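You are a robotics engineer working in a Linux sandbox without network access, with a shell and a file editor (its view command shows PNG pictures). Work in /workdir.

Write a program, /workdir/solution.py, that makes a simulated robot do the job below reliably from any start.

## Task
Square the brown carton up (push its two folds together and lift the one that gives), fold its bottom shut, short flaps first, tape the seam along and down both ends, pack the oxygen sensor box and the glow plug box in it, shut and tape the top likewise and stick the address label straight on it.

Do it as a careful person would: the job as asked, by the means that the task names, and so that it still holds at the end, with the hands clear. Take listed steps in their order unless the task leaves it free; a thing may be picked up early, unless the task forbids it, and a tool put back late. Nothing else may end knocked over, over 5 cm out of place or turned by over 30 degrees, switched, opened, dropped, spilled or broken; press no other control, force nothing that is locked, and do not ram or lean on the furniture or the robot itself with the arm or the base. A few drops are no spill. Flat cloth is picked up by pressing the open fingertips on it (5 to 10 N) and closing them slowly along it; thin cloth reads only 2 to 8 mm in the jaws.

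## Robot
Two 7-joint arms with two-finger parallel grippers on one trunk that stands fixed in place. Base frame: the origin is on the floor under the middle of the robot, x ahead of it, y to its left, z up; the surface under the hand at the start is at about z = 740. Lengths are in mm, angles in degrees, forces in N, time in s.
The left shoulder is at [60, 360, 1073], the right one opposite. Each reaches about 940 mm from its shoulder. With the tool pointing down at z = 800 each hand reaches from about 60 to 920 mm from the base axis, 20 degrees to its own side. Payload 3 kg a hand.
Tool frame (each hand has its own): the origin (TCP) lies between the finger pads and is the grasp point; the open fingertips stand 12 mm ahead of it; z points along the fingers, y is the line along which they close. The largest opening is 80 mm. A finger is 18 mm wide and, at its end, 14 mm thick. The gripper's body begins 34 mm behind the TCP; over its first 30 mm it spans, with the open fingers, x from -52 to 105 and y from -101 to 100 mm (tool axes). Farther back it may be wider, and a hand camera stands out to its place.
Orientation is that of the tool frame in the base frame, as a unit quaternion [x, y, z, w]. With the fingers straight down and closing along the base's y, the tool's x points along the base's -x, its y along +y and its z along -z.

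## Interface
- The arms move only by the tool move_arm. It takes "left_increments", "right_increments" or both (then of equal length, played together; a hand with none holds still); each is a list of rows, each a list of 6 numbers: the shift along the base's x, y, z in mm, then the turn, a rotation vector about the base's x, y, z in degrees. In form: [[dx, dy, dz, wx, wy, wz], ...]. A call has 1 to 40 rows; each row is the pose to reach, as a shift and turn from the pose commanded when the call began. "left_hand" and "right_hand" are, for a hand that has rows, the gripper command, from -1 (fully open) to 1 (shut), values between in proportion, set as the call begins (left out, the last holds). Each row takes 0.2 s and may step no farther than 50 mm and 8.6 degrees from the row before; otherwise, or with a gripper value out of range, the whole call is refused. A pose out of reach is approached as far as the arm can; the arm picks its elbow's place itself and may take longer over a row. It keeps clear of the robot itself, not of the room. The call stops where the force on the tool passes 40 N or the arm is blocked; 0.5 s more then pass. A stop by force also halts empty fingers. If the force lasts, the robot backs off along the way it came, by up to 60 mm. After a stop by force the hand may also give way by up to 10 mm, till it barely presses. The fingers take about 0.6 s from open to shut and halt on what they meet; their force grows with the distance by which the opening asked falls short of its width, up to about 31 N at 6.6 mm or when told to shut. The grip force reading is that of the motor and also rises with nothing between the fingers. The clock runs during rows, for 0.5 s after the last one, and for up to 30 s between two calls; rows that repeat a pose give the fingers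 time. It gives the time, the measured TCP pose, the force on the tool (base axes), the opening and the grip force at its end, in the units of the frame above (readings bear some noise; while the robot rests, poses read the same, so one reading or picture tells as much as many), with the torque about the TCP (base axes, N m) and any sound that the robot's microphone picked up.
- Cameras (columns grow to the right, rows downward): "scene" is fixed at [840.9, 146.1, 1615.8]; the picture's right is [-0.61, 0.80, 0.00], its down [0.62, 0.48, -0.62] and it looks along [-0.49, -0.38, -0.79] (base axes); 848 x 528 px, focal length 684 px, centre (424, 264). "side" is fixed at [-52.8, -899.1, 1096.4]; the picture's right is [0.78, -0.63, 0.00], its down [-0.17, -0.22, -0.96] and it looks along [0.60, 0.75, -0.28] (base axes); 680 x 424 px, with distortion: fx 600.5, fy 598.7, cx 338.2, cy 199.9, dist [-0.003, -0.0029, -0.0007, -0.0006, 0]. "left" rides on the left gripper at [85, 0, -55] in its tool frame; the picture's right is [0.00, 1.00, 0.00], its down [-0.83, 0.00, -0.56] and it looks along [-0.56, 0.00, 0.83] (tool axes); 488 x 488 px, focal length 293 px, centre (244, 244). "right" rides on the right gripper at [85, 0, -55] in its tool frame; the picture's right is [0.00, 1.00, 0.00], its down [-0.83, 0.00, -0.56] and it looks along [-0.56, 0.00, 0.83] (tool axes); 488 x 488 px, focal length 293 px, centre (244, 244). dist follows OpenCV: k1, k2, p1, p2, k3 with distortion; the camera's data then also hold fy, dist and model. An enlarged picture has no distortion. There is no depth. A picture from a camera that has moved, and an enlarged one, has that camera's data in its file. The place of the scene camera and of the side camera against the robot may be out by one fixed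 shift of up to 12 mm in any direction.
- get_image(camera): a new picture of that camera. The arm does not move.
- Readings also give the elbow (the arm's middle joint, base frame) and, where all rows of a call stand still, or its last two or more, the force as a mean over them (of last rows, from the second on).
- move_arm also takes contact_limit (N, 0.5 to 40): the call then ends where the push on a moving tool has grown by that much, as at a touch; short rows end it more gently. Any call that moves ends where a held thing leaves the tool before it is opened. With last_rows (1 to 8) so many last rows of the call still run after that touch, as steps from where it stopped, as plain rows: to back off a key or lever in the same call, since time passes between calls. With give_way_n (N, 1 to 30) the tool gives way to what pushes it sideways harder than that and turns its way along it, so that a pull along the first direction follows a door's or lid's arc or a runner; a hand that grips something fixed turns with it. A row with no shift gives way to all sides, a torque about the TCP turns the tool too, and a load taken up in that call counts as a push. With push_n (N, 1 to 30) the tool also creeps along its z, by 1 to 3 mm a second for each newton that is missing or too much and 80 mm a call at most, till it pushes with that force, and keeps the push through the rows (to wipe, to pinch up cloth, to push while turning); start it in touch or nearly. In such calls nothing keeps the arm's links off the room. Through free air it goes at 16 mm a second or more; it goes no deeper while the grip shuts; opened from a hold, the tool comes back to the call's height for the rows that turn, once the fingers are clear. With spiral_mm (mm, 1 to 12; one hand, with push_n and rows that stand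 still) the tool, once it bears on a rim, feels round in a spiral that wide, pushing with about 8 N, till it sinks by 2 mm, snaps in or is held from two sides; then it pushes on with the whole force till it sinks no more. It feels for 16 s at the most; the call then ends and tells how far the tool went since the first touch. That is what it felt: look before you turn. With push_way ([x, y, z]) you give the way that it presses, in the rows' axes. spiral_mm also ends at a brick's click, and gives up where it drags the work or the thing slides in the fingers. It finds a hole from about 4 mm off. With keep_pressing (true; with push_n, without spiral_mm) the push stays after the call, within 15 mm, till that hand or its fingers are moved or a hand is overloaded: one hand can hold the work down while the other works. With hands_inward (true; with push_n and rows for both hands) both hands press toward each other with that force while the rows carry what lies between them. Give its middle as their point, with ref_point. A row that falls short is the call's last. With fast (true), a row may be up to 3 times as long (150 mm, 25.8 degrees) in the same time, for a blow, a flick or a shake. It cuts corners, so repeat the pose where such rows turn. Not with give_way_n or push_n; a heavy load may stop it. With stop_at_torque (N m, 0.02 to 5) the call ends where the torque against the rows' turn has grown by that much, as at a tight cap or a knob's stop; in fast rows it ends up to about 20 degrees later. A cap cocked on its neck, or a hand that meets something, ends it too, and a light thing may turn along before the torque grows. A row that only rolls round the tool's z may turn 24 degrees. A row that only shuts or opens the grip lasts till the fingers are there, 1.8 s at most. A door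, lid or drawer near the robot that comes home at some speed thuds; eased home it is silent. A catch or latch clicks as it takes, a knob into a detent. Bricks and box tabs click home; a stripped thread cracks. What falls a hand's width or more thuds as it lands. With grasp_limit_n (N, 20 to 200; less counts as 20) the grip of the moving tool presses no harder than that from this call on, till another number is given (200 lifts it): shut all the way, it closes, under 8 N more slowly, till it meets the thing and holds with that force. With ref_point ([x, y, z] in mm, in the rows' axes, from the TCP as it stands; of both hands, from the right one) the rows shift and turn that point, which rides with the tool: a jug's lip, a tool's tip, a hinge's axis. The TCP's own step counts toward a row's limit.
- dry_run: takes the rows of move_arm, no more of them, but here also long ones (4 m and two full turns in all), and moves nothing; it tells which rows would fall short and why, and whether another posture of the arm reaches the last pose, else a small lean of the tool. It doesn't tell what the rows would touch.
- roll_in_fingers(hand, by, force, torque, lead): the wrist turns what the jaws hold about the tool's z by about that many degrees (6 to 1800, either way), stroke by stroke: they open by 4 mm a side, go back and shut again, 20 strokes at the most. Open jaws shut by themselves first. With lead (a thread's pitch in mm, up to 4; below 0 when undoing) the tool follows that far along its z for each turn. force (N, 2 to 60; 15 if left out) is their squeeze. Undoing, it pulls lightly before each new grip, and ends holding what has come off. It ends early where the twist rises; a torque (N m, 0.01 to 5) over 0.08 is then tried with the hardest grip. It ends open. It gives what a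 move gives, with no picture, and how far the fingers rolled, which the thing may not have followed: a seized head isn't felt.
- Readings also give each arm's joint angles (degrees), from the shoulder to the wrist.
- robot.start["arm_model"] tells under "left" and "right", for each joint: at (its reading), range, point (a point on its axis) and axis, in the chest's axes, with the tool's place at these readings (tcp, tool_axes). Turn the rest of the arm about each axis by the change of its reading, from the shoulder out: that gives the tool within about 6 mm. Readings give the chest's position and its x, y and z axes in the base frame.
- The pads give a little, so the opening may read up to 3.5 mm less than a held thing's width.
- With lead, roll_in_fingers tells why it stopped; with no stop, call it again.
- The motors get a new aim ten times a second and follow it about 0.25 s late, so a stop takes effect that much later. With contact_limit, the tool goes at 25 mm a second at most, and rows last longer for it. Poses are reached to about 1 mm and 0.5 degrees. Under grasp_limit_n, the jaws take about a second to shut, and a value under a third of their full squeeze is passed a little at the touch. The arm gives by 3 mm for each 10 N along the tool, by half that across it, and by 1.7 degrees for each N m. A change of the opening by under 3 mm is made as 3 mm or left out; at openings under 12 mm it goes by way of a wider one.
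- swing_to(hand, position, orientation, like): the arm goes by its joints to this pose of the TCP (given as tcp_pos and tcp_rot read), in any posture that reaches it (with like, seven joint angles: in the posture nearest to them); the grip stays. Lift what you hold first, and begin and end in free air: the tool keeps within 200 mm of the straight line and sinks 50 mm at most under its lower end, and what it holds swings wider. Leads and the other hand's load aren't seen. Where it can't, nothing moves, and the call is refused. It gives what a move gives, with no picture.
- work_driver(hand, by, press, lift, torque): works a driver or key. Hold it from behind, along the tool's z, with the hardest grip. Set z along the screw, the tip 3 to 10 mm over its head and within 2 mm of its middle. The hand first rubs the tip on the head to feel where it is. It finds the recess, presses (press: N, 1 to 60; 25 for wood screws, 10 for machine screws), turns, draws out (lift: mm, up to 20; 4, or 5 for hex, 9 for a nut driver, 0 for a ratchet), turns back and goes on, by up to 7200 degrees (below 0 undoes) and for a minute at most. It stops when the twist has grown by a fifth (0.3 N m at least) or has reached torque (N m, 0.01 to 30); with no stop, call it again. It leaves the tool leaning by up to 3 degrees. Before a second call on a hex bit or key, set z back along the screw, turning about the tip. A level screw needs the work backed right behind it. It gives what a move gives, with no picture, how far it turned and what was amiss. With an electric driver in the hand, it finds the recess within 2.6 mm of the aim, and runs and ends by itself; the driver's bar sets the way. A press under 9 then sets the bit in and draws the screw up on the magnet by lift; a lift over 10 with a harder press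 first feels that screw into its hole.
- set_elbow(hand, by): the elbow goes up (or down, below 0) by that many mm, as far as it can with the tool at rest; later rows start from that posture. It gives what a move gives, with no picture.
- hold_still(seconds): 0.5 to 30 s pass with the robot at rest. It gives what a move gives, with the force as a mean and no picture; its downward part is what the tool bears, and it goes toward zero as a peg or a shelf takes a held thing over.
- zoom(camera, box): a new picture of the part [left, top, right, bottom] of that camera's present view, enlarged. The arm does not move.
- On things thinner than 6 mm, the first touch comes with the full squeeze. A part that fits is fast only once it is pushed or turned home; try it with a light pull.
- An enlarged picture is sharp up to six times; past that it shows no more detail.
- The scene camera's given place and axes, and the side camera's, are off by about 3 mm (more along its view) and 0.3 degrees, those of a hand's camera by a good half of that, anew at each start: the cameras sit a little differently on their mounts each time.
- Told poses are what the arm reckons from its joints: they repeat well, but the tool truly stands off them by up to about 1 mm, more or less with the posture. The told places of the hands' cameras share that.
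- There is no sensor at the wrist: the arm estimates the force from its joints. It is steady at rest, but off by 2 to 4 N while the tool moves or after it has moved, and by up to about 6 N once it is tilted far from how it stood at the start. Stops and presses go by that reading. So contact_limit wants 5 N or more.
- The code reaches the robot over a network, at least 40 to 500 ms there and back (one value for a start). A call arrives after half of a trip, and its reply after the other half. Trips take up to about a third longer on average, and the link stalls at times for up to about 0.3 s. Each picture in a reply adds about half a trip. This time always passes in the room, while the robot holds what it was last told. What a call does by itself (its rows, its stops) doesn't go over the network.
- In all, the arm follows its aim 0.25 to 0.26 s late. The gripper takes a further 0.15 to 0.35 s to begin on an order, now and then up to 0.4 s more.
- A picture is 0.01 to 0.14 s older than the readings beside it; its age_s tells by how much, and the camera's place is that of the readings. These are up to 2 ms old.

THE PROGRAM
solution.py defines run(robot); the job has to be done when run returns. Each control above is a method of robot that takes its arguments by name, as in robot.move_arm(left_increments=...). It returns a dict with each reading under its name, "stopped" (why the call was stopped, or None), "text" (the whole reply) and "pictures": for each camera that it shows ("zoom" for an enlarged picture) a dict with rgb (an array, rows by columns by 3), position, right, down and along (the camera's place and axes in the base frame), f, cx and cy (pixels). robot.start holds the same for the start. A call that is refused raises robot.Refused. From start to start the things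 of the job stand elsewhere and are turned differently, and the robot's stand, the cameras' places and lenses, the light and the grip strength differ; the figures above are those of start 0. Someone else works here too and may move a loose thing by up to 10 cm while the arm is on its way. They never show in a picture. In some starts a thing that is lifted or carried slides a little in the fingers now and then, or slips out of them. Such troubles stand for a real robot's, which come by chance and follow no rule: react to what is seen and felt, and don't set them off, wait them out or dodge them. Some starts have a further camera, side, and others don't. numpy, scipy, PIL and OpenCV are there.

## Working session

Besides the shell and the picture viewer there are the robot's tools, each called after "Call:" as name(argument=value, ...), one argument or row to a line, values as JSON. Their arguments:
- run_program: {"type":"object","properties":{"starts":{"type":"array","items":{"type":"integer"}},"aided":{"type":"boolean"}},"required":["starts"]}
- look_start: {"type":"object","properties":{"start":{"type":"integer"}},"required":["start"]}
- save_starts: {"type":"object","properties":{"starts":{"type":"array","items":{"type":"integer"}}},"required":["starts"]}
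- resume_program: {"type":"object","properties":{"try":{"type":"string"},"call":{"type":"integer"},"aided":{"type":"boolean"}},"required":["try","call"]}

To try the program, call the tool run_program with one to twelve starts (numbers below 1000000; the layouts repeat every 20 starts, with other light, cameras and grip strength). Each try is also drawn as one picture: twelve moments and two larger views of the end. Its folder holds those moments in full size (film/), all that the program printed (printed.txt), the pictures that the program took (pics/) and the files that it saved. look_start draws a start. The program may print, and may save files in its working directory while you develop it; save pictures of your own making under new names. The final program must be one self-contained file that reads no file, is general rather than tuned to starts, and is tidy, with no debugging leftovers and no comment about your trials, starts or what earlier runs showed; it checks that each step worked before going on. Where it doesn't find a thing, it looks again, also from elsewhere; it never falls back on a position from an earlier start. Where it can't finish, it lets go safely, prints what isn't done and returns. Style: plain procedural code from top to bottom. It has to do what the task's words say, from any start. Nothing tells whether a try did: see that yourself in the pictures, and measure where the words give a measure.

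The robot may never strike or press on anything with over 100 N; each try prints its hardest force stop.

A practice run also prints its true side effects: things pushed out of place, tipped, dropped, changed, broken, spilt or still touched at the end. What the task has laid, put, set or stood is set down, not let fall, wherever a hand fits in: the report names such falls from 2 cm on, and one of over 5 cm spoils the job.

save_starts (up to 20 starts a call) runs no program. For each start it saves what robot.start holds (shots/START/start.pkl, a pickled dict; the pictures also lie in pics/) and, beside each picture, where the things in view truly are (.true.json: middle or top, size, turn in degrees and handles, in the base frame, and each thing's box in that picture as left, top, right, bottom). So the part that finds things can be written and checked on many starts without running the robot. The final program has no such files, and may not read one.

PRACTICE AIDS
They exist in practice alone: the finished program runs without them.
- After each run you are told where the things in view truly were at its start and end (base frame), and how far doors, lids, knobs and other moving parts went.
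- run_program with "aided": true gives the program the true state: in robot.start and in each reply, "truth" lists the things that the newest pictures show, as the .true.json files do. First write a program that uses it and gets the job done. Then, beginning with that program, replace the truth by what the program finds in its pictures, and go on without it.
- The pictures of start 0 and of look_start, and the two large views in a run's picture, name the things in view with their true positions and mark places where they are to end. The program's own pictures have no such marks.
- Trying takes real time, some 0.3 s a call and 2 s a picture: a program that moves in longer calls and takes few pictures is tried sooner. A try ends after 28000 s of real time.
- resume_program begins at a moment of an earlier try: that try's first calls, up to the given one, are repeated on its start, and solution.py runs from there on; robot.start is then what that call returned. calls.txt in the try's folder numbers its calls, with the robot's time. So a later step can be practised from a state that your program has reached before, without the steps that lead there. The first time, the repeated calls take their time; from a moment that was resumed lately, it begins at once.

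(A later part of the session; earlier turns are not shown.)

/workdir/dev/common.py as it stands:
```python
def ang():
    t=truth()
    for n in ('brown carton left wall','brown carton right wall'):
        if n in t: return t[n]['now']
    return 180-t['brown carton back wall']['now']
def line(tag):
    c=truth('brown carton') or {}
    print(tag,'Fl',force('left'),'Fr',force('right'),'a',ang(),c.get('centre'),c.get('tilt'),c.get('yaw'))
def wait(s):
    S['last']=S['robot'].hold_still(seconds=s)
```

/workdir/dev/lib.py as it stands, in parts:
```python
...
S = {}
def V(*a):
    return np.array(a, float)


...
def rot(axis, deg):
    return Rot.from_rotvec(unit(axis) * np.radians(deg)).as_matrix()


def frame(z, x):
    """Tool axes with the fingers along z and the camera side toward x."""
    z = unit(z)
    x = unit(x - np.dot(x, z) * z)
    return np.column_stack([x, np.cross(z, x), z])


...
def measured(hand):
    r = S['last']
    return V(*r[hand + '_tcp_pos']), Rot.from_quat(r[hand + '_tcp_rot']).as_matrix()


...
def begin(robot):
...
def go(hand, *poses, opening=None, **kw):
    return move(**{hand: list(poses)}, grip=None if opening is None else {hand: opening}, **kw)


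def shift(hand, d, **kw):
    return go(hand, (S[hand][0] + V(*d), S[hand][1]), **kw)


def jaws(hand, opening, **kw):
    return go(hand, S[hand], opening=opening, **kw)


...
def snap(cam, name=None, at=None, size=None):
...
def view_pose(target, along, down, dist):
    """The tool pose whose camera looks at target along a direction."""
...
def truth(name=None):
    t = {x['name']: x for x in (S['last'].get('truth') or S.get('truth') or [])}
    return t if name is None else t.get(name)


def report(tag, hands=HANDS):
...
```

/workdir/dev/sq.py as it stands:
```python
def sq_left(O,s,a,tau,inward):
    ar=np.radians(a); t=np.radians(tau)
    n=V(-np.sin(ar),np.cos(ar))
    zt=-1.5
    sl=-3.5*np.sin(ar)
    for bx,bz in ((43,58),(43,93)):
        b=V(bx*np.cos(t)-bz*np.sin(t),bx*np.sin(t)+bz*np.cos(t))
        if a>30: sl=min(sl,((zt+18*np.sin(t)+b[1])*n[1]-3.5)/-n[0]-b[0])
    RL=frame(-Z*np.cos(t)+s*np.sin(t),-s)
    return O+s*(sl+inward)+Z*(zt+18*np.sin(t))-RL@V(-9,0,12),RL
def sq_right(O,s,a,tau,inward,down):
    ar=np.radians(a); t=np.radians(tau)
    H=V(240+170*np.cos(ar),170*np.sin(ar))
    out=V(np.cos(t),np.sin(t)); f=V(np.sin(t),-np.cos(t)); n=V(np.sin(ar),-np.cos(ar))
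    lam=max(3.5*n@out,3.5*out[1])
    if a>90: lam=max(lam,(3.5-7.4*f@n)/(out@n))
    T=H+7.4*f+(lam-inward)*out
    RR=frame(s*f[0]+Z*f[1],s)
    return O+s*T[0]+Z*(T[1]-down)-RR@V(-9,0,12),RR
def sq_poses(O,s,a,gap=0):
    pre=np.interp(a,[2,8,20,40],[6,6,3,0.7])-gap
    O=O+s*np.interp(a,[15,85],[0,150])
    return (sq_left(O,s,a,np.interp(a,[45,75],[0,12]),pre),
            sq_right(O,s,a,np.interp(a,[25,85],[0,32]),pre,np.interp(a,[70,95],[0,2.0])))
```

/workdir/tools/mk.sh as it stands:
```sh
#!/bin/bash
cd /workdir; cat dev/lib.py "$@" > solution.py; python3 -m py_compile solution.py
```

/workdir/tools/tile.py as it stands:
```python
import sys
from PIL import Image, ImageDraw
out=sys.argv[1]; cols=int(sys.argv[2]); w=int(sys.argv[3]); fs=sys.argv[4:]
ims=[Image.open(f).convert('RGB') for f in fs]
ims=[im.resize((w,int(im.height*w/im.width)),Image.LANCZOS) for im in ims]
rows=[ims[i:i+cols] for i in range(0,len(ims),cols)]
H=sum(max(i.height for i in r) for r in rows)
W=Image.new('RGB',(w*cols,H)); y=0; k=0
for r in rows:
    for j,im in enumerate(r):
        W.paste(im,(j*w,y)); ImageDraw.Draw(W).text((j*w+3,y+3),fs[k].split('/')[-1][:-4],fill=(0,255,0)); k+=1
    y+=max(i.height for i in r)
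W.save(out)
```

Call:
run_program(
  starts=[4],
  aided=true,
)

```text
start 4: the program ran to its end; ended at 69 s after 25 calls; force stops 0; side effects: none; picture: runs/011_start4/film.png
truly, at the start (base frame, mm): brown carton middle [370.0, -165.0, 742.0], turned -90.0 degrees; oxygen sensor box middle [310.0, 40.0, 760.0], turned -2.0 degrees; brown carton inside top [325.0, -165.0, 828.0], turned -90.0 degrees; glow plug box middle [283.0, 150.0, 757.0], turned -118.0 degrees; address label middle [485.0, 90.0, 815.0], turned -90.0 degrees; brown carton back top flap middle [464.0, -335.0, 752.0], turned to 0.0 degrees (shut 90.0, open 0.0); leaflet middle [769.0, -250.0, 873.0], turned -90.0 degrees; brown carton back wall middle [370.0, -335.0, 752.0], turned to 178.0 degrees (shut 90.0, open 0.0); red tape gun middle [384.0, -586.0, 769.0], turned 10.0 degrees; brown carton front top flap middle [464.0, -165.0, 742.0], turned to 0.0 degrees (shut 90.0, open 0.0); label feeder middle [511.0, 90.0, 777.0], turned -90.0 degrees; brown carton left top flap middle [460.0, -130.0, 749.0], turned to 0.0 degrees (shut 90.0, open 0.0); brown carton back bottom flap middle [276.0, -335.0, 752.0], turned to 0.0 degrees (shut 90.0, open 0.0); brown carton left wall middle [370.0, -130.0, 749.0], turned to 2.0 degrees (shut 90.0, open 0.0); brown carton front bottom flap middle [276.0, -165.0, 742.0], turned to 0.0 degrees (shut 90.0, open 0.0)
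truly, at the end (base frame, mm): brown carton middle [371.0, -223.0, 742.0], turned -90.0 degrees; oxygen sensor box middle [310.0, 40.0, 760.0], turned -2.0 degrees; brown carton inside top [326.0, -223.0, 828.0], turned -90.0 degrees; glow plug box middle [283.0, 150.0, 757.0], turned -118.0 degrees; address label middle [485.0, 90.0, 815.0], turned -90.0 degrees; brown carton back wall middle [370.0, -364.0, 840.0], turned to 146.2 degrees (shut 90.0, open 0.0); brown carton right wall middle [370.0, -414.0, 789.0], turned to 33.8 degrees (shut 90.0, open 0.0); brown carton back top flap middle [464.0, -364.0, 840.0], turned to 0.0 degrees (shut 90.0, open 0.0); brown carton back bottom flap middle [276.0, -364.0, 840.0], turned to 0.0 degrees (shut 90.0, open 0.0); brown carton right top flap middle [460.0, -415.0, 789.0], turned to 0.0 degrees (shut 90.0, open 0.0); brown carton right bottom flap middle [280.0, -414.0, 789.0], turned to 0.0 degrees (shut 90.0, open 0.0); red tape gun middle [384.0, -586.0, 769.0], turned 10.0 degrees; brown carton left wall middle [371.0, -172.0, 793.0], turned to 33.8 degrees (shut 90.0, open 0.0); brown carton left bottom flap middle [281.0, -172.0, 793.0], turned to 0.0 degrees (shut 90.0, open 0.0); brown carton left top flap middle [461.0, -173.0, 793.0], turned to 0.0 degrees (shut 90.0, open 0.0); label feeder middle [511.0, 90.0, 777.0], turned -90.0 degrees
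truly, parts that move: brown carton back top flap turns from 90 (shut) to 0 (open) degrees: 0 at the start, 0 to 0 on the way, 0 at the end; brown carton back wall turns from 90 (shut) to 0 (open) degrees: 178 at the start, 82 to 178 on the way, 146.2 at the end; brown carton front top flap turns from 90 (shut) to 0 (open) degrees: 0 at the start, 0 to 0.2 on the way, 0.2 at the end; brown carton left top flap turns from 90 (shut) to 0 (open) degrees: 0 at the start, 0 to 0 on the way, 0 at the end; brown carton back bottom flap turns from 90 (shut) to 0 (open) degrees: 0 at the start, 0 to 0 on the way, 0 at the end; brown carton left wall turns from 90 (shut) to 0 (open) degrees: 2 at the start, 2 to 98 on the way, 33.8 at the end; brown carton front bottom flap turns from 90 (shut) to 0 (open) degrees: 0 at the start, 0 to 0.2 on the way, 0.2 at the end; brown carton left bottom flap turns from 90 (shut) to 0 (open) degrees: 0 at the start, 0 to 0 on the way, 0 at the end
sq Fl [ 1.8 17.3  5.8] Fr [ -1.  -18.7   2.7] a 2.2 [370.0, -164.0, 742.0] 0 -90.0
a8 Fl [ 1.6 17.3  5.1] Fr [ -1.4 -16.2   0.9] a 8.2 [370.0, -164.0, 742.0] 0 -90.0
a20 Fl [0.  9.  1.9] Fr [-3.5 -8.   0.9] a 20.3 [370.0, -175.0, 742.0] 0 -90.0
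a40 Fl [1.  3.5 0.2] Fr [-1.2 -3.7  0.6] a 38.0 [370.0, -216.0, 743.0] 1 -90.0
a60 Fl [2.1 4.4 1.4] Fr [-0.9 -4.8  0.3] a 59.1 [370.0, -260.0, 742.0] 0 -90.0
a75 Fl [0.6 9.6 6.5] Fr [-2.7 -6.7 -0.6] a 71.8 [370.0, -287.0, 742.0] 0 -90.0
a90 Fl [ 1.7 11.4  8.2] Fr [-1.7 -6.9  4.7] a 86.9 [371.0, -308.0, 742.0] 0 -90.0
a98 Fl [-0.1  6.7  4. ] Fr [-1.7 -3.4  7. ] a 97.9 [371.0, -314.0, 742.0] 0 -90.0
lo Fl [0.7 0.1 0.2] Fr [-0.8 -1.1  2.7] a 98.0 [371.0, -314.0, 742.0] 0 -90.0
lo Fl [0.9 0.3 0.8] Fr [-1.1  0.1  0.5] a 33.8 [371.0, -223.0, 742.0] 0 -90.0
a110 Fl [0.6 0.2 1.4] Fr [-1.   1.2  0.6] a 33.8 [371.0, -223.0, 742.0] 0 -90.0
a125 Fl [-0.5 -0.2  1.5] Fr [-2.3 -1.6 -0.2] a 33.8 [371.0, -223.0, 742.0] 0 -90.0
a140 Fl [-0.4 -0.3  1.3] Fr [-1.2  0.4  1.1] a 33.8 [371.0, -223.0, 742.0] 0 -90.0
back125 Fl [-0.7  0.   1.4] Fr [-3.2  3.  -1.8] a 33.8 [371.0, -223.0, 742.0] 0 -90.0
back110 Fl [-0.8  0.4  1. ] Fr [-3.1  0.9 -1.7] a 33.8 [371.0, -223.0, 742.0] 0 -90.0
back100 Fl [-0.9  0.3  1.1] Fr [-2.2  0.7 -1. ] a 33.8 [371.0, -223.0, 742.0] 0 -90.0
back90 Fl [-0.3  0.8  0.8] Fr [-1.6  0.7 -1. ] a 33.8 [371.0, -223.0, 742.0] 0 -90.0
back80 Fl [-0.3  1.   0.9] Fr [-1.1  0.8 -0.8] a 33.8 [371.0, -223.0, 742.0] 0 -90.0
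off Fl [0.  0.8 0.9] Fr [-2.4  0.3  1.1] a 33.8 [371.0, -223.0, 742.0] 0 -90.0
20s Fl [0.1 1.  1. ] Fr [-2.4  0.2  0.9] a 33.8 [371.0, -223.0, 742.0] 0 -90.0
```

```bash
cd /workdir; cat > dev/e4.py <<'E'
def run(robot):
    begin(robot)
    s=-Y; O=V(370,-45,743.5)
    S['left'],S['right']=sq_poses(O,s,98)
    O=O+s*150
    P=lambda a,d: sq_right(O,s,a,32,0.7,d)
    go('right',P(98,5)); line('press')
    shift('left',(0,30,10)); line('lo')
    prev=98
    for a in (110,):
        go('right',*[P(b,5) for b in np.linspace(prev,a,7)[1:]],step=8); line('a%d'%a); prev=a
    shift('left',(0,100,200)); line('lo')
    for a in (125,140,150):
        go('right',*[P(b,3) for b in np.linspace(prev,a,7)[1:]],step=8); line('a%d'%a); prev=a
    snap('scene','a',at=(370,-300,800),size=450)
    wait(1)
    for a in (135,120,110,100,90,80):
        go('right',*[P(b,-2 if a<125 else 1) for b in np.linspace(prev,a,4)[1:]],step=8); line('b%d'%a); prev=a
    shift('right',(0,-30,50)); line('off')
    wait(20); line('20s')
    snap('scene','rel',at=(370,-300,800),size=450)
E
tools/mk.sh dev/common.py dev/sq.py dev/e4.py
```

```text
(no output)
```

Call:
resume_program(
  try="011_start4",
  call=10,
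  aided=true,
)

```text
start 4: the program ran to its end; ended at 74 s after 19 calls; force stops 1, the hardest at 54 N; side effects: none; picture: runs/012_start4/film.png
truly, at the start (base frame, mm): brown carton middle [370.0, -165.0, 742.0], turned -90.0 degrees; oxygen sensor box middle [310.0, 40.0, 760.0], turned -2.0 degrees; brown carton inside top [325.0, -165.0, 828.0], turned -90.0 degrees; glow plug box middle [283.0, 150.0, 757.0], turned -118.0 degrees; address label middle [485.0, 90.0, 815.0], turned -90.0 degrees; brown carton back top flap middle [464.0, -335.0, 752.0], turned to 0.0 degrees (shut 90.0, open 0.0); leaflet middle [769.0, -250.0, 873.0], turned -90.0 degrees; brown carton back wall middle [370.0, -335.0, 752.0], turned to 178.0 degrees (shut 90.0, open 0.0); red tape gun middle [384.0, -586.0, 769.0], turned 10.0 degrees; brown carton front top flap middle [464.0, -165.0, 742.0], turned to 0.0 degrees (shut 90.0, open 0.0); label feeder middle [511.0, 90.0, 777.0], turned -90.0 degrees; brown carton left top flap middle [460.0, -130.0, 749.0], turned to 0.0 degrees (shut 90.0, open 0.0); brown carton back bottom flap middle [276.0, -335.0, 752.0], turned to 0.0 degrees (shut 90.0, open 0.0); brown carton left wall middle [370.0, -130.0, 749.0], turned to 2.0 degrees (shut 90.0, open 0.0); brown carton front bottom flap middle [276.0, -165.0, 742.0], turned to 0.0 degrees (shut 90.0, open 0.0)
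truly, at the end (base frame, mm): brown carton middle [370.0, -279.0, 742.0], turned -90.0 degrees; oxygen sensor box middle [310.0, 40.0, 760.0], turned -2.0 degrees; brown carton inside top [325.0, -279.0, 828.0], turned -90.0 degrees; glow plug box middle [283.0, 150.0, 757.0], turned -118.0 degrees; address label middle [485.0, 90.0, 815.0], turned -90.0 degrees; brown carton right wall middle [369.0, -400.0, 829.0], turned to 90.3 degrees (shut 90.0, open 0.0); brown carton right top flap middle [459.0, -401.0, 829.0], turned to 0.0 degrees (shut 90.0, open 0.0); brown carton right bottom flap middle [279.0, -400.0, 829.0], turned to 0.0 degrees (shut 90.0, open 0.0); brown carton left wall middle [371.0, -157.0, 829.0], turned to 90.3 degrees (shut 90.0, open 0.0); brown carton left bottom flap middle [281.0, -156.0, 829.0], turned to 0.0 degrees (shut 90.0, open 0.0); brown carton left top flap middle [461.0, -157.0, 829.0], turned to 0.0 degrees (shut 90.0, open 0.0); red tape gun middle [384.0, -586.0, 769.0], turned 10.0 degrees; brown carton back wall middle [370.0, -278.0, 915.0], turned to 89.7 degrees (shut 90.0, open 0.0); brown carton back top flap middle [464.0, -279.0, 915.0], turned to 0.0 degrees (shut 90.0, open 0.0); brown carton back bottom flap middle [276.0, -277.0, 915.0], turned to 0.0 degrees (shut 90.0, open 0.0); label feeder middle [511.0, 90.0, 777.0], turned -90.0 degrees
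truly, parts that move: brown carton back top flap turns from 90 (shut) to 0 (open) degrees: 0 at the start, 0 to 0 on the way, 0 at the end; brown carton back wall turns from 90 (shut) to 0 (open) degrees: 178 at the start, 45 to 178 on the way, 89.7 at the end; brown carton front top flap turns from 90 (shut) to 0 (open) degrees: 0 at the start, 0 to 0.2 on the way, 0.2 at the end; brown carton left top flap turns from 90 (shut) to 0 (open) degrees: 0 at the start, 0 to 0 on the way, 0 at the end; brown carton back bottom flap turns from 90 (shut) to 0 (open) degrees: 0 at the start, 0 to 0 on the way, 0 at the end; brown carton left wall turns from 90 (shut) to 0 (open) degrees: 2 at the start, 2 to 135 on the way, 90.3 at the end; brown carton front bottom flap turns from 90 (shut) to 0 (open) degrees: 0 at the start, 0 to 0.2 on the way, 0.2 at the end; brown carton left bottom flap turns from 90 (shut) to 0 (open) degrees: 0 at the start, 0 to 0 on the way, 0 at the end
press Fl [-0.5  5.8  2.8] Fr [-0.9 -2.2  6. ] a 99.1 [370.0, -316.0, 742.0] 0 -90.0
lo Fl [0.  0.6 0.1] Fr [-0.7 -0.5  3.3] a 97.9 [370.0, -311.0, 742.0] 0 -90.0
a110 Fl [ 0.1  4.3 -1.7] Fr [-2.5 -4.8  1.3] a 106.3 [370.0, -297.0, 743.0] 1 -90.0
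lo Fl [-0.9  0.5  0.2] Fr [-2.3 -0.5  0.9] a 104.4 [370.0, -293.0, 742.0] 0 -90.0
a125 Fl [-1.5  0.2  0.9] Fr [ 0.  -0.7 -0.5] a 117.7 [371.0, -287.0, 742.0] 0 -90.0
a140 Fl [-0.5  0.8  1.1] Fr [-1.4 -0.7  1.9] a 132.4 [371.0, -283.0, 742.0] 0 -90.0
  stopped: stopped in row 6 (right hand): the force on the tool passed its limit at 54 N (the readings are from after the stop); the commanded pose is now the measured one
a150 Fl [-0.3  0.7  0.1] Fr [-0.6 -1.3  5.2] a 135.0 [372.0, -272.0, 742.0] 0 -90.0
b135 Fl [ 0.3  0.6 -0.7] Fr [-2.9 -0.4 -0.1] a 126.4 [370.0, -279.0, 742.0] 0 -90.0
b120 Fl [ 0.6  0.9 -0.2] Fr [-1.5  0.5 -1.4] a 109.3 [370.0, -279.0, 742.0] 0 -90.0
b110 Fl [ 0.6  0.7 -0.2] Fr [-1.4  0.3 -0.7] a 98.9 [370.0, -279.0, 742.0] 0 -90.0
b100 Fl [0.5 0.7 0.2] Fr [-3.2  0.1  0.3] a 90.5 [370.0, -279.0, 742.0] 0 -90.0
b90 Fl [0.8 0.6 0.7] Fr [-0.9  0.7 -1. ] a 90.3 [370.0, -279.0, 742.0] 0 -90.0
b80 Fl [0.6 0.6 0.7] Fr [-0.6  0.4 -1.4] a 90.3 [370.0, -279.0, 742.0] 0 -90.0
off Fl [0.9 1.  0.8] Fr [-2.6  1.  -0.7] a 90.3 [370.0, -279.0, 742.0] 0 -90.0
20s Fl [0.6 1.1 0.6] Fr [-2.8  1.6 -1. ] a 90.3 [370.0, -279.0, 742.0] 0 -90.0
```

```bash
cd /workdir
cat > dev/gun.py <<'E'
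def gun_pose(roller, a, phi, G):
    """Tool pose for the roller's middle at a point; a = roll axis (away from hand), phi = lean of handle toward travel."""
    trav=np.cross(Z,a)
    u=-Z*np.cos(np.radians(phi))-trav*np.sin(np.radians(phi))
    w=-a; v=np.cross(w,u)
    Rg=np.column_stack([u,v,w])
    pg,Rt=G
    return roller+Rg@(pg-V(141.5,-50.5,0)),Rg@Rt
E
cat > dev/e5.py <<'E'
def run(robot):
    begin(robot)
    g=V(484,-586,769); Rg=rot(Z,10)
    G=(V(-55,-16.5,0),frame(-Z,-X))
    p=g+Rg@G[0]; R=Rg@G[1]
    wait(1); report('0')
    go('right',(p+100*Z,R),opening=60); wait(1); report('above',['right'])
    go('right',(p,R),step=15)
    jaws('right',0); wait(1); report('grip',['right']); print(S['last']['right_gripper_force'])
    go('right',(p+60*Z,R),step=10); wait(1); report('lift',['right']); print(S['last']['right_wrist_torque'],truth('red tape gun'))
    snap('scene','lift',at=p+V(60,0,50),size=350); print(truth('red tape gun'))
    go('right',(p+V(50,100,250),R),step=20)
    P=gun_pose(V(570,-330,850),Y,20,G)
    go('right',(P[0],rot(Z,-90)@G[1]),P); wait(1); report('up',['right']); print(S['last']['right_joint angles'])
    snap('scene','up',at=V(550,-330,900),size=450); print(truth('red tape gun'))
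    go('left',view_pose(V(520,-330,820),V(0,-1,-0.3),-Z,330)); report('l')
    snap('left','up')
E
tools/mk.sh dev/common.py dev/gun.py dev/e5.py
```

```text
(no output)
```

Call:
run_program(
  starts=[3],
  aided=true,
)

```text
start 3: the program ran to its end; ended at 36 s after 15 calls; force stops 0; side effects: order gun is still touched; picture: runs/013_start3/film.png
truly, at the start (base frame, mm): oxygen sensor box middle [421.0, 2.0, 760.0], turned 171.0 degrees; brown carton inside top [425.0, -165.0, 828.0], turned -90.0 degrees; glow plug box middle [388.0, 141.0, 757.0], turned 60.0 degrees; address label middle [585.0, 90.0, 815.0], turned -90.0 degrees; label feeder middle [611.0, 90.0, 777.0], turned -90.0 degrees; brown carton back wall middle [470.0, -335.0, 752.0], turned to 178.0 degrees (shut 90.0, open 0.0); brown carton back top flap middle [564.0, -335.0, 752.0], turned to 0.0 degrees (shut 90.0, open 0.0); brown carton right wall middle [470.0, -370.0, 745.0], turned to 2.0 degrees (shut 90.0, open 0.0); brown carton right top flap middle [560.0, -370.0, 745.0], turned to -0.0 degrees (shut 90.0, open 0.0); brown carton back bottom flap middle [376.0, -335.0, 752.0], turned to 0.0 degrees (shut 90.0, open 0.0); brown carton right bottom flap middle [380.0, -370.0, 745.0], turned to -0.0 degrees (shut 90.0, open 0.0); brown carton front top flap middle [564.0, -165.0, 742.0], turned to 0.0 degrees (shut 90.0, open 0.0); brown carton left wall middle [470.0, -130.0, 749.0], turned to 2.0 degrees (shut 90.0, open 0.0); brown carton front bottom flap middle [376.0, -165.0, 742.0], turned to 0.0 degrees (shut 90.0, open 0.0); brown carton left top flap middle [560.0, -130.0, 749.0], turned to 0.0 degrees (shut 90.0, open 0.0); red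 tape gun middle [484.0, -586.0, 769.0], turned 10.0 degrees
truly, at the end (base frame, mm): oxygen sensor box middle [421.0, 2.0, 760.0], turned 171.0 degrees; brown carton inside top [425.0, -165.0, 828.0], turned -90.0 degrees; glow plug box middle [388.0, 141.0, 757.0], turned 60.0 degrees; address label middle [585.0, 90.0, 815.0], turned -90.0 degrees; red tape gun middle [570.0, -330.0, 1001.0], turned 0.0 degrees; brown carton left top flap middle [560.0, -130.0, 749.0], turned to 0.0 degrees (shut 90.0, open 0.0); brown carton left wall middle [470.0, -130.0, 749.0], turned to 2.0 degrees (shut 90.0, open 0.0); brown carton front top flap middle [564.0, -165.0, 742.0], turned to 0.0 degrees (shut 90.0, open 0.0); label feeder middle [611.0, 90.0, 777.0], turned -90.0 degrees; brown carton left bottom flap middle [380.0, -130.0, 749.0], turned to 0.0 degrees (shut 90.0, open 0.0); brown carton front bottom flap middle [376.0, -165.0, 742.0], turned to 0.0 degrees (shut 90.0, open 0.0); brown carton back top flap middle [564.0, -335.0, 752.0], turned to 0.0 degrees (shut 90.0, open 0.0); brown carton back wall middle [470.0, -335.0, 752.0], turned to 178.0 degrees (shut 90.0, open 0.0); brown carton right top flap middle [560.0, -370.0, 745.0], turned to -0.0 degrees (shut 90.0, open 0.0); brown carton right wall middle [470.0, -370.0, 745.0], turned to 2.0 degrees (shut 90.0, open 0.0); brown carton back bottom flap middle [376.0, -335.0, 752.0], turned to 0.0 degrees (shut 90.0, open 0.0)
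truly, parts that move: brown carton back wall turns from 90 (shut) to 0 (open) degrees: 178 at the start, 178 to 178 on the way, 178 at the end; brown carton back top flap turns from 90 (shut) to 0 (open) degrees: 0 at the start, 0 to 0 on the way, 0 at the end; brown carton right wall turns from 90 (shut) to 0 (open) degrees: 2 at the start, 2 to 2 on the way, 2 at the end; brown carton right top flap turns from 90 (shut) to 0 (open) degrees: -0 at the start, -0 to -0 on the way, -0 at the end; brown carton back bottom flap turns from 90 (shut) to 0 (open) degrees: 0 at the start, 0 to 0 on the way, 0 at the end; brown carton right bottom flap turns from 90 (shut) to 0 (open) degrees: -0 at the start, -0 to -0 on the way, -0 at the end; brown carton front top flap turns from 90 (shut) to 0 (open) degrees: 0 at the start, 0 to 0 on the way, 0 at the end; brown carton left wall turns from 90 (shut) to 0 (open) degrees: 2 at the start, 2 to 2 on the way, 2 at the end
0 t=2 | l p[ 643.  206. 1015.] F[-0.2 -0.1  0.1] o80.0 | r p[ 492. -336. 1047.] F[0.  0.1 0. ] o80.0 
above t=7 | r p[ 432. -612.  869.] F[0.7 0.9 0.7] o60.0 
grip t=12 | r p[ 433. -612.  769.] F[-0.1  1.   3.1] o22.0 
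34.7
lift t=17 | r p[ 432. -612.  829.] F[ 2.3  0.9 -4.9] o22.0 
[-0.4, 0.48, 0.07] {'name': 'red tape gun', 'centre': [483.0, -585.0, 828.0], 'size': [307.0, 125.0, 58.0], 'yaw': 10.0, 'tilt': 0, 'foot_top_z': [799.0, 857.0], 'handles': [[394.0, -618.0, 828.0]]}
{'name': 'red tape gun', 'centre': [483.0, -585.0, 828.0], 'size': [307.0, 125.0, 58.0], 'yaw': 10.0, 'tilt': 0, 'foot_top_z': [799.0, 857.0], 'handles': [[394.0, -618.0, 828.0]]}
up t=29 | r p[ 534. -331. 1046.] F[-1.2  1.4 -3.6] o22.0 
[-13.1, 13.3, -10.2, 127.7, 73.1, 106.2, 16.3]
{'name': 'red tape gun', 'centre': [570.0, -330.0, 1000.0], 'size': [307.0, 125.0, 58.0], 'yaw': 0.0, 'tilt': 90, 'foot_top_z': [835.0, 1166.0], 'handles': [[521.0, -330.0, 1082.0]]}
  stopped: stopped in row 18 (left hand): the arm was blocked (hand on something outside); the commanded pose is now the measured one
l t=35 | l p[543. -49. 889.] F[ 1.  -1.2  1.3] o80.0 | r p[ 535. -330. 1046.] F[-1.1  0.7 -3.8] o22.0 ['the left wrist leant on something, up to 28 N', 'stops so far: 1', 'stopped in row 18 (left hand): the arm was blocked (hand on something outside); the commanded pose is now the measured one']
```

```bash
cd /workdir; python3 tools/tile.py out/t.png 2 640 runs/013_start3/v02*.png runs/013_start3/film/11*.png; cat runs/013_start3/calls.txt | tr '\n' ';'
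```

```text
1 1.8 s hold_still;2 4.7 s move_arm;3 6.7 s hold_still;4 9.1 s move_arm;5 10.6 s move_arm;6 12.5 s hold_still;7 14.6 s move_arm;8 16.6 s hold_still;9 16.9 s zoom;10 20.6 s move_arm;11 27.4 s move_arm;12 29.3 s hold_still;13 29.7 s zoom;14 35.3 s move_arm;15 35.8 s get_image;
```

View /workdir/out/t.png

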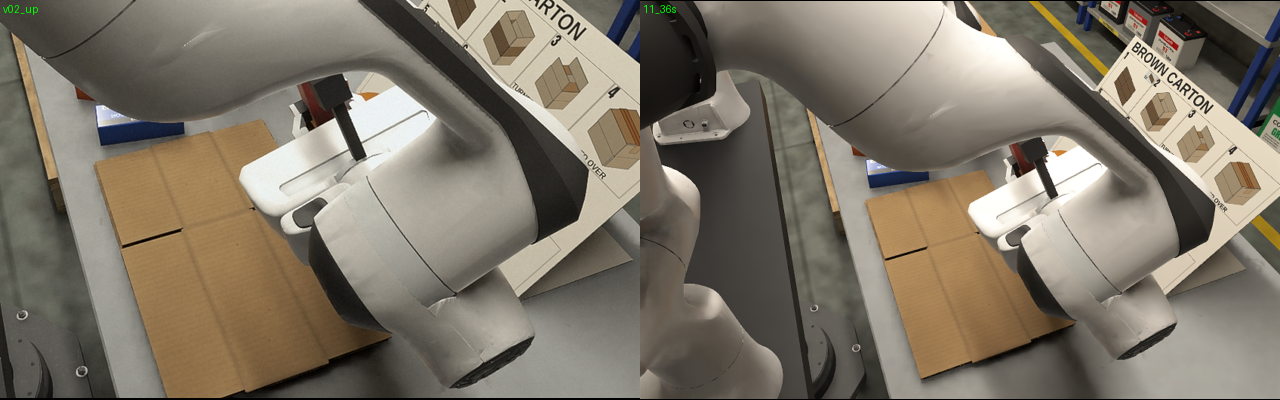

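```bash
cd /workdir
cat > dev/e6.py <<'E'
def names():
    print([ (n,t.get('centre'),t.get('size')) for n,t in truth().items() if 'carton' not in n and 'box' not in n and 'label' not in n and 'leaf' not in n])
def run(robot):
    begin(robot)
    G=(V(-55,-16.5,0),frame(-Z,-X))
    RL=frame(V(0,-0.42,-0.9),Y)
    go('left',(V(500,-150,900),RL),(V(500,-150,790),RL),opening=80)
    shift('left',(0,0,-40),contact_limit=10); report('hold')
    shift('left',(0,0,-2))
    snap('left','0',at=(520,-330,790),size=240)
    go('right',gun_pose(V(570,-330,780),Y,20,G)); wait(1); report('pre')
    shift('right',(0,0,-25),contact_limit=6); report('touch'); names()
    z=measured('right')[0][2]-gun_pose(V(570,-330,0),Y,20,G)[0][2]; print(z)
    snap('left','1',at=(520,-330,790),size=240)
    for x in (560,540,500,450):
        go('right',gun_pose(V(x,-330,z-2),Y,20,G),step=5); report('x%d'%x,['right'])
    snap('left','2',at=(520,-330,790),size=240); names()
    for dz in (5,15,30):
        go('right',gun_pose(V(450,-330,z+dz),Y,20,G),step=5); report('dz%d'%dz,['right'])
    snap('left','3',at=(500,-330,790),size=240); names()
    go('right',gun_pose(V(420,-330,z+60),Y,20,G),step=5); report('more',['right'])
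    snap('left','4',at=(490,-330,790),size=240); names()
    go('right',gun_pose(V(420,-330,z+60),Y,-40,G),step=5); report('tilt',['right'])
    snap('left','5',at=(490,-330,790),size=240); names()
E
tools/mk.sh dev/common.py dev/gun.py dev/e6.py
```

```text
(no output)
```

Call:
resume_program(
  try="013_start3",
  call=13,
  aided=true,
)

```text
start 3: the program ran to its end; ended at 72 s after 21 calls; force stops 0; side effects: order carton left is still touched; order gun is still touched; picture: runs/014_start3/film.png
truly, at the start (base frame, mm): oxygen sensor box middle [421.0, 2.0, 760.0], turned 171.0 degrees; brown carton inside top [425.0, -165.0, 828.0], turned -90.0 degrees; glow plug box middle [388.0, 141.0, 757.0], turned 60.0 degrees; address label middle [585.0, 90.0, 815.0], turned -90.0 degrees; label feeder middle [611.0, 90.0, 777.0], turned -90.0 degrees; brown carton back wall middle [470.0, -335.0, 752.0], turned to 178.0 degrees (shut 90.0, open 0.0); brown carton back top flap middle [564.0, -335.0, 752.0], turned to 0.0 degrees (shut 90.0, open 0.0); brown carton right wall middle [470.0, -370.0, 745.0], turned to 2.0 degrees (shut 90.0, open 0.0); brown carton right top flap middle [560.0, -370.0, 745.0], turned to -0.0 degrees (shut 90.0, open 0.0); brown carton back bottom flap middle [376.0, -335.0, 752.0], turned to 0.0 degrees (shut 90.0, open 0.0); brown carton right bottom flap middle [380.0, -370.0, 745.0], turned to -0.0 degrees (shut 90.0, open 0.0); brown carton front top flap middle [564.0, -165.0, 742.0], turned to 0.0 degrees (shut 90.0, open 0.0); brown carton left wall middle [470.0, -130.0, 749.0], turned to 2.0 degrees (shut 90.0, open 0.0); brown carton front bottom flap middle [376.0, -165.0, 742.0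], turned to 0.0 degrees (shut 90.0, open 0.0); brown carton left top flap middle [560.0, -130.0, 749.0], turned to 0.0 degrees (shut 90.0, open 0.0); red tape gun middle [484.0, -586.0, 769.0], turned 10.0 degrees
truly, at the end (base frame, mm): oxygen sensor box middle [421.0, 2.0, 760.0], turned 171.0 degrees; brown carton inside top [426.0, -166.0, 828.0], turned -90.0 degrees; glow plug box middle [388.0, 141.0, 757.0], turned 60.0 degrees; address label middle [585.0, 90.0, 815.0], turned -90.0 degrees; brown carton left wall middle [471.0, -131.0, 749.0], turned to 2.0 degrees (shut 90.0, open 0.0); brown carton left top flap middle [561.0, -131.0, 748.0], turned to 0.3 degrees (shut 90.0, open 0.0); brown carton front top flap middle [565.0, -166.0, 742.0], turned to 0.0 degrees (shut 90.0, open 0.0); red tape gun middle [550.0, -330.0, 899.0], turned -180.0 degrees; brown carton left bottom flap middle [381.0, -131.0, 749.0], turned to 0.0 degrees (shut 90.0, open 0.0); brown carton front bottom flap middle [377.0, -166.0, 742.0], turned to 0.0 degrees (shut 90.0, open 0.0); brown carton back wall middle [470.0, -336.0, 752.0], turned to 178.0 degrees (shut 90.0, open 0.0); brown carton back top flap middle [564.0, -336.0, 751.0], turned to 0.4 degrees (shut 90.0, open 0.0); brown carton right top flap middle [560.0, -371.0, 745.0], turned to -0.1 degrees (shut 90.0, open 0.0); brown carton back bottom flap middle [377.0, -336.0, 752.0], turned to 0.0 degrees (shut 90.0, open 0.0); brown carton right wall middle [470.0, -371.0, 745.0], turned to 2.0 degrees (shut 90.0, open 0.0); brown carton right bottom flap middle [380.0, -371.0, 745.0], turned to -0.0 degrees (shut 90.0, open 0.0)
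truly, parts that move: brown carton back wall turns from 90 (shut) to 0 (open) degrees: 178 at the start, 178 to 178 on the way, 178 at the end; brown carton back top flap turns from 90 (shut) to 0 (open) degrees: 0 at the start, 0 to 0.5 on the way, 0.4 at the end; brown carton right wall turns from 90 (shut) to 0 (open) degrees: 2 at the start, 2 to 2 on the way, 2 at the end; brown carton right top flap turns from 90 (shut) to 0 (open) degrees: -0 at the start, -0.1 to -0 on the way, -0.1 at the end; brown carton back bottom flap turns from 90 (shut) to 0 (open) degrees: 0 at the start, 0 to 0 on the way, 0 at the end; brown carton right bottom flap turns from 90 (shut) to 0 (open) degrees: -0 at the start, -0 to -0 on the way, -0 at the end; brown carton front top flap turns from 90 (shut) to 0 (open) degrees: 0 at the start, 0 to 0 on the way, 0 at the end; brown carton left wall turns from 90 (shut) to 0 (open) degrees: 2 at the start, 2 to 2 on the way, 2 at the end
  stopped: stopped in row 2 (left hand): the force on the tool changed by as much as was asked; the commanded pose now lies on the row's line, as far along as the tool got
hold t=37 | l p[ 500. -150.  766.] F[0.5 0.4 0.7] o80.0 | r p[ 535. -330. 1046.] F[-1.   1.2 -3.2] o22.0 ["stopped in row 2 (left hand): the force on the tool changed by as much as was asked; the commanded pose now lies on the row's line, as far along as the tool got"]
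pre t=42 | l p[ 500. -151.  766.] F[-0.1  0.8  4.4] o80.0 | r p[ 535. -330.  977.] F[-2.4 -0.5 -5.6] o22.0 
  stopped: stopped in row 1 (right hand): the force on the tool changed by as much as was asked; the commanded pose now lies on the row's line, as far along as the tool got
touch t=44 | l p[ 500. -151.  766.] F[0.  0.1 1. ] o80.0 | r p[ 535. -330.  961.] F[-2.   0.8 -1.8] o22.0 ["stopped in row 1 (right hand): the force on the tool changed by as much as was asked; the commanded pose now lies on the row's line, as far along as the tool got"]
[('red tape gun', [570.0, -330.0, 915.0], [307.0, 125.0, 58.0])]
764.7217151424962
x560 t=46 | r p[ 525. -330.  961.] F[-0.6  1.6  1.8] o22.0 
x540 t=48 | r p[ 505. -330.  961.] F[-1.   1.5  3.7] o22.0 
x500 t=50 | r p[ 465. -330.  961.] F[0.4 0.1 5.9] o22.0 
x450 t=53 | r p[ 415. -329.  961.] F[-0.7  0.3  3.8] o22.0 
[('red tape gun', [450.0, -329.0, 915.0], [307.0, 125.0, 58.0])]
dz5 t=55 | r p[ 414. -329.  965.] F[-2.4 -0.8 -5.1] o22.0 
dz15 t=56 | r p[ 414. -329.  976.] F[-1.3  1.1 -5.6] o22.0 
dz30 t=58 | r p[ 415. -329.  991.] F[-1.2  2.2 -4.5] o22.0 
[('red tape gun', [449.0, -329.0, 945.0], [307.0, 125.0, 58.0])]
more t=61 | r p[ 385. -329. 1021.] F[-0.3  0.2 -5.1] o22.0 
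[('red tape gun', [420.0, -329.0, 975.0], [307.0, 125.0, 58.0])]
tilt t=71 | r p[ 572. -330.  953.] F[-2.1  2.2 -4.1] o22.0 
[('red tape gun', [550.0, -330.0, 899.0], [307.0, 125.0, 58.0])]
```

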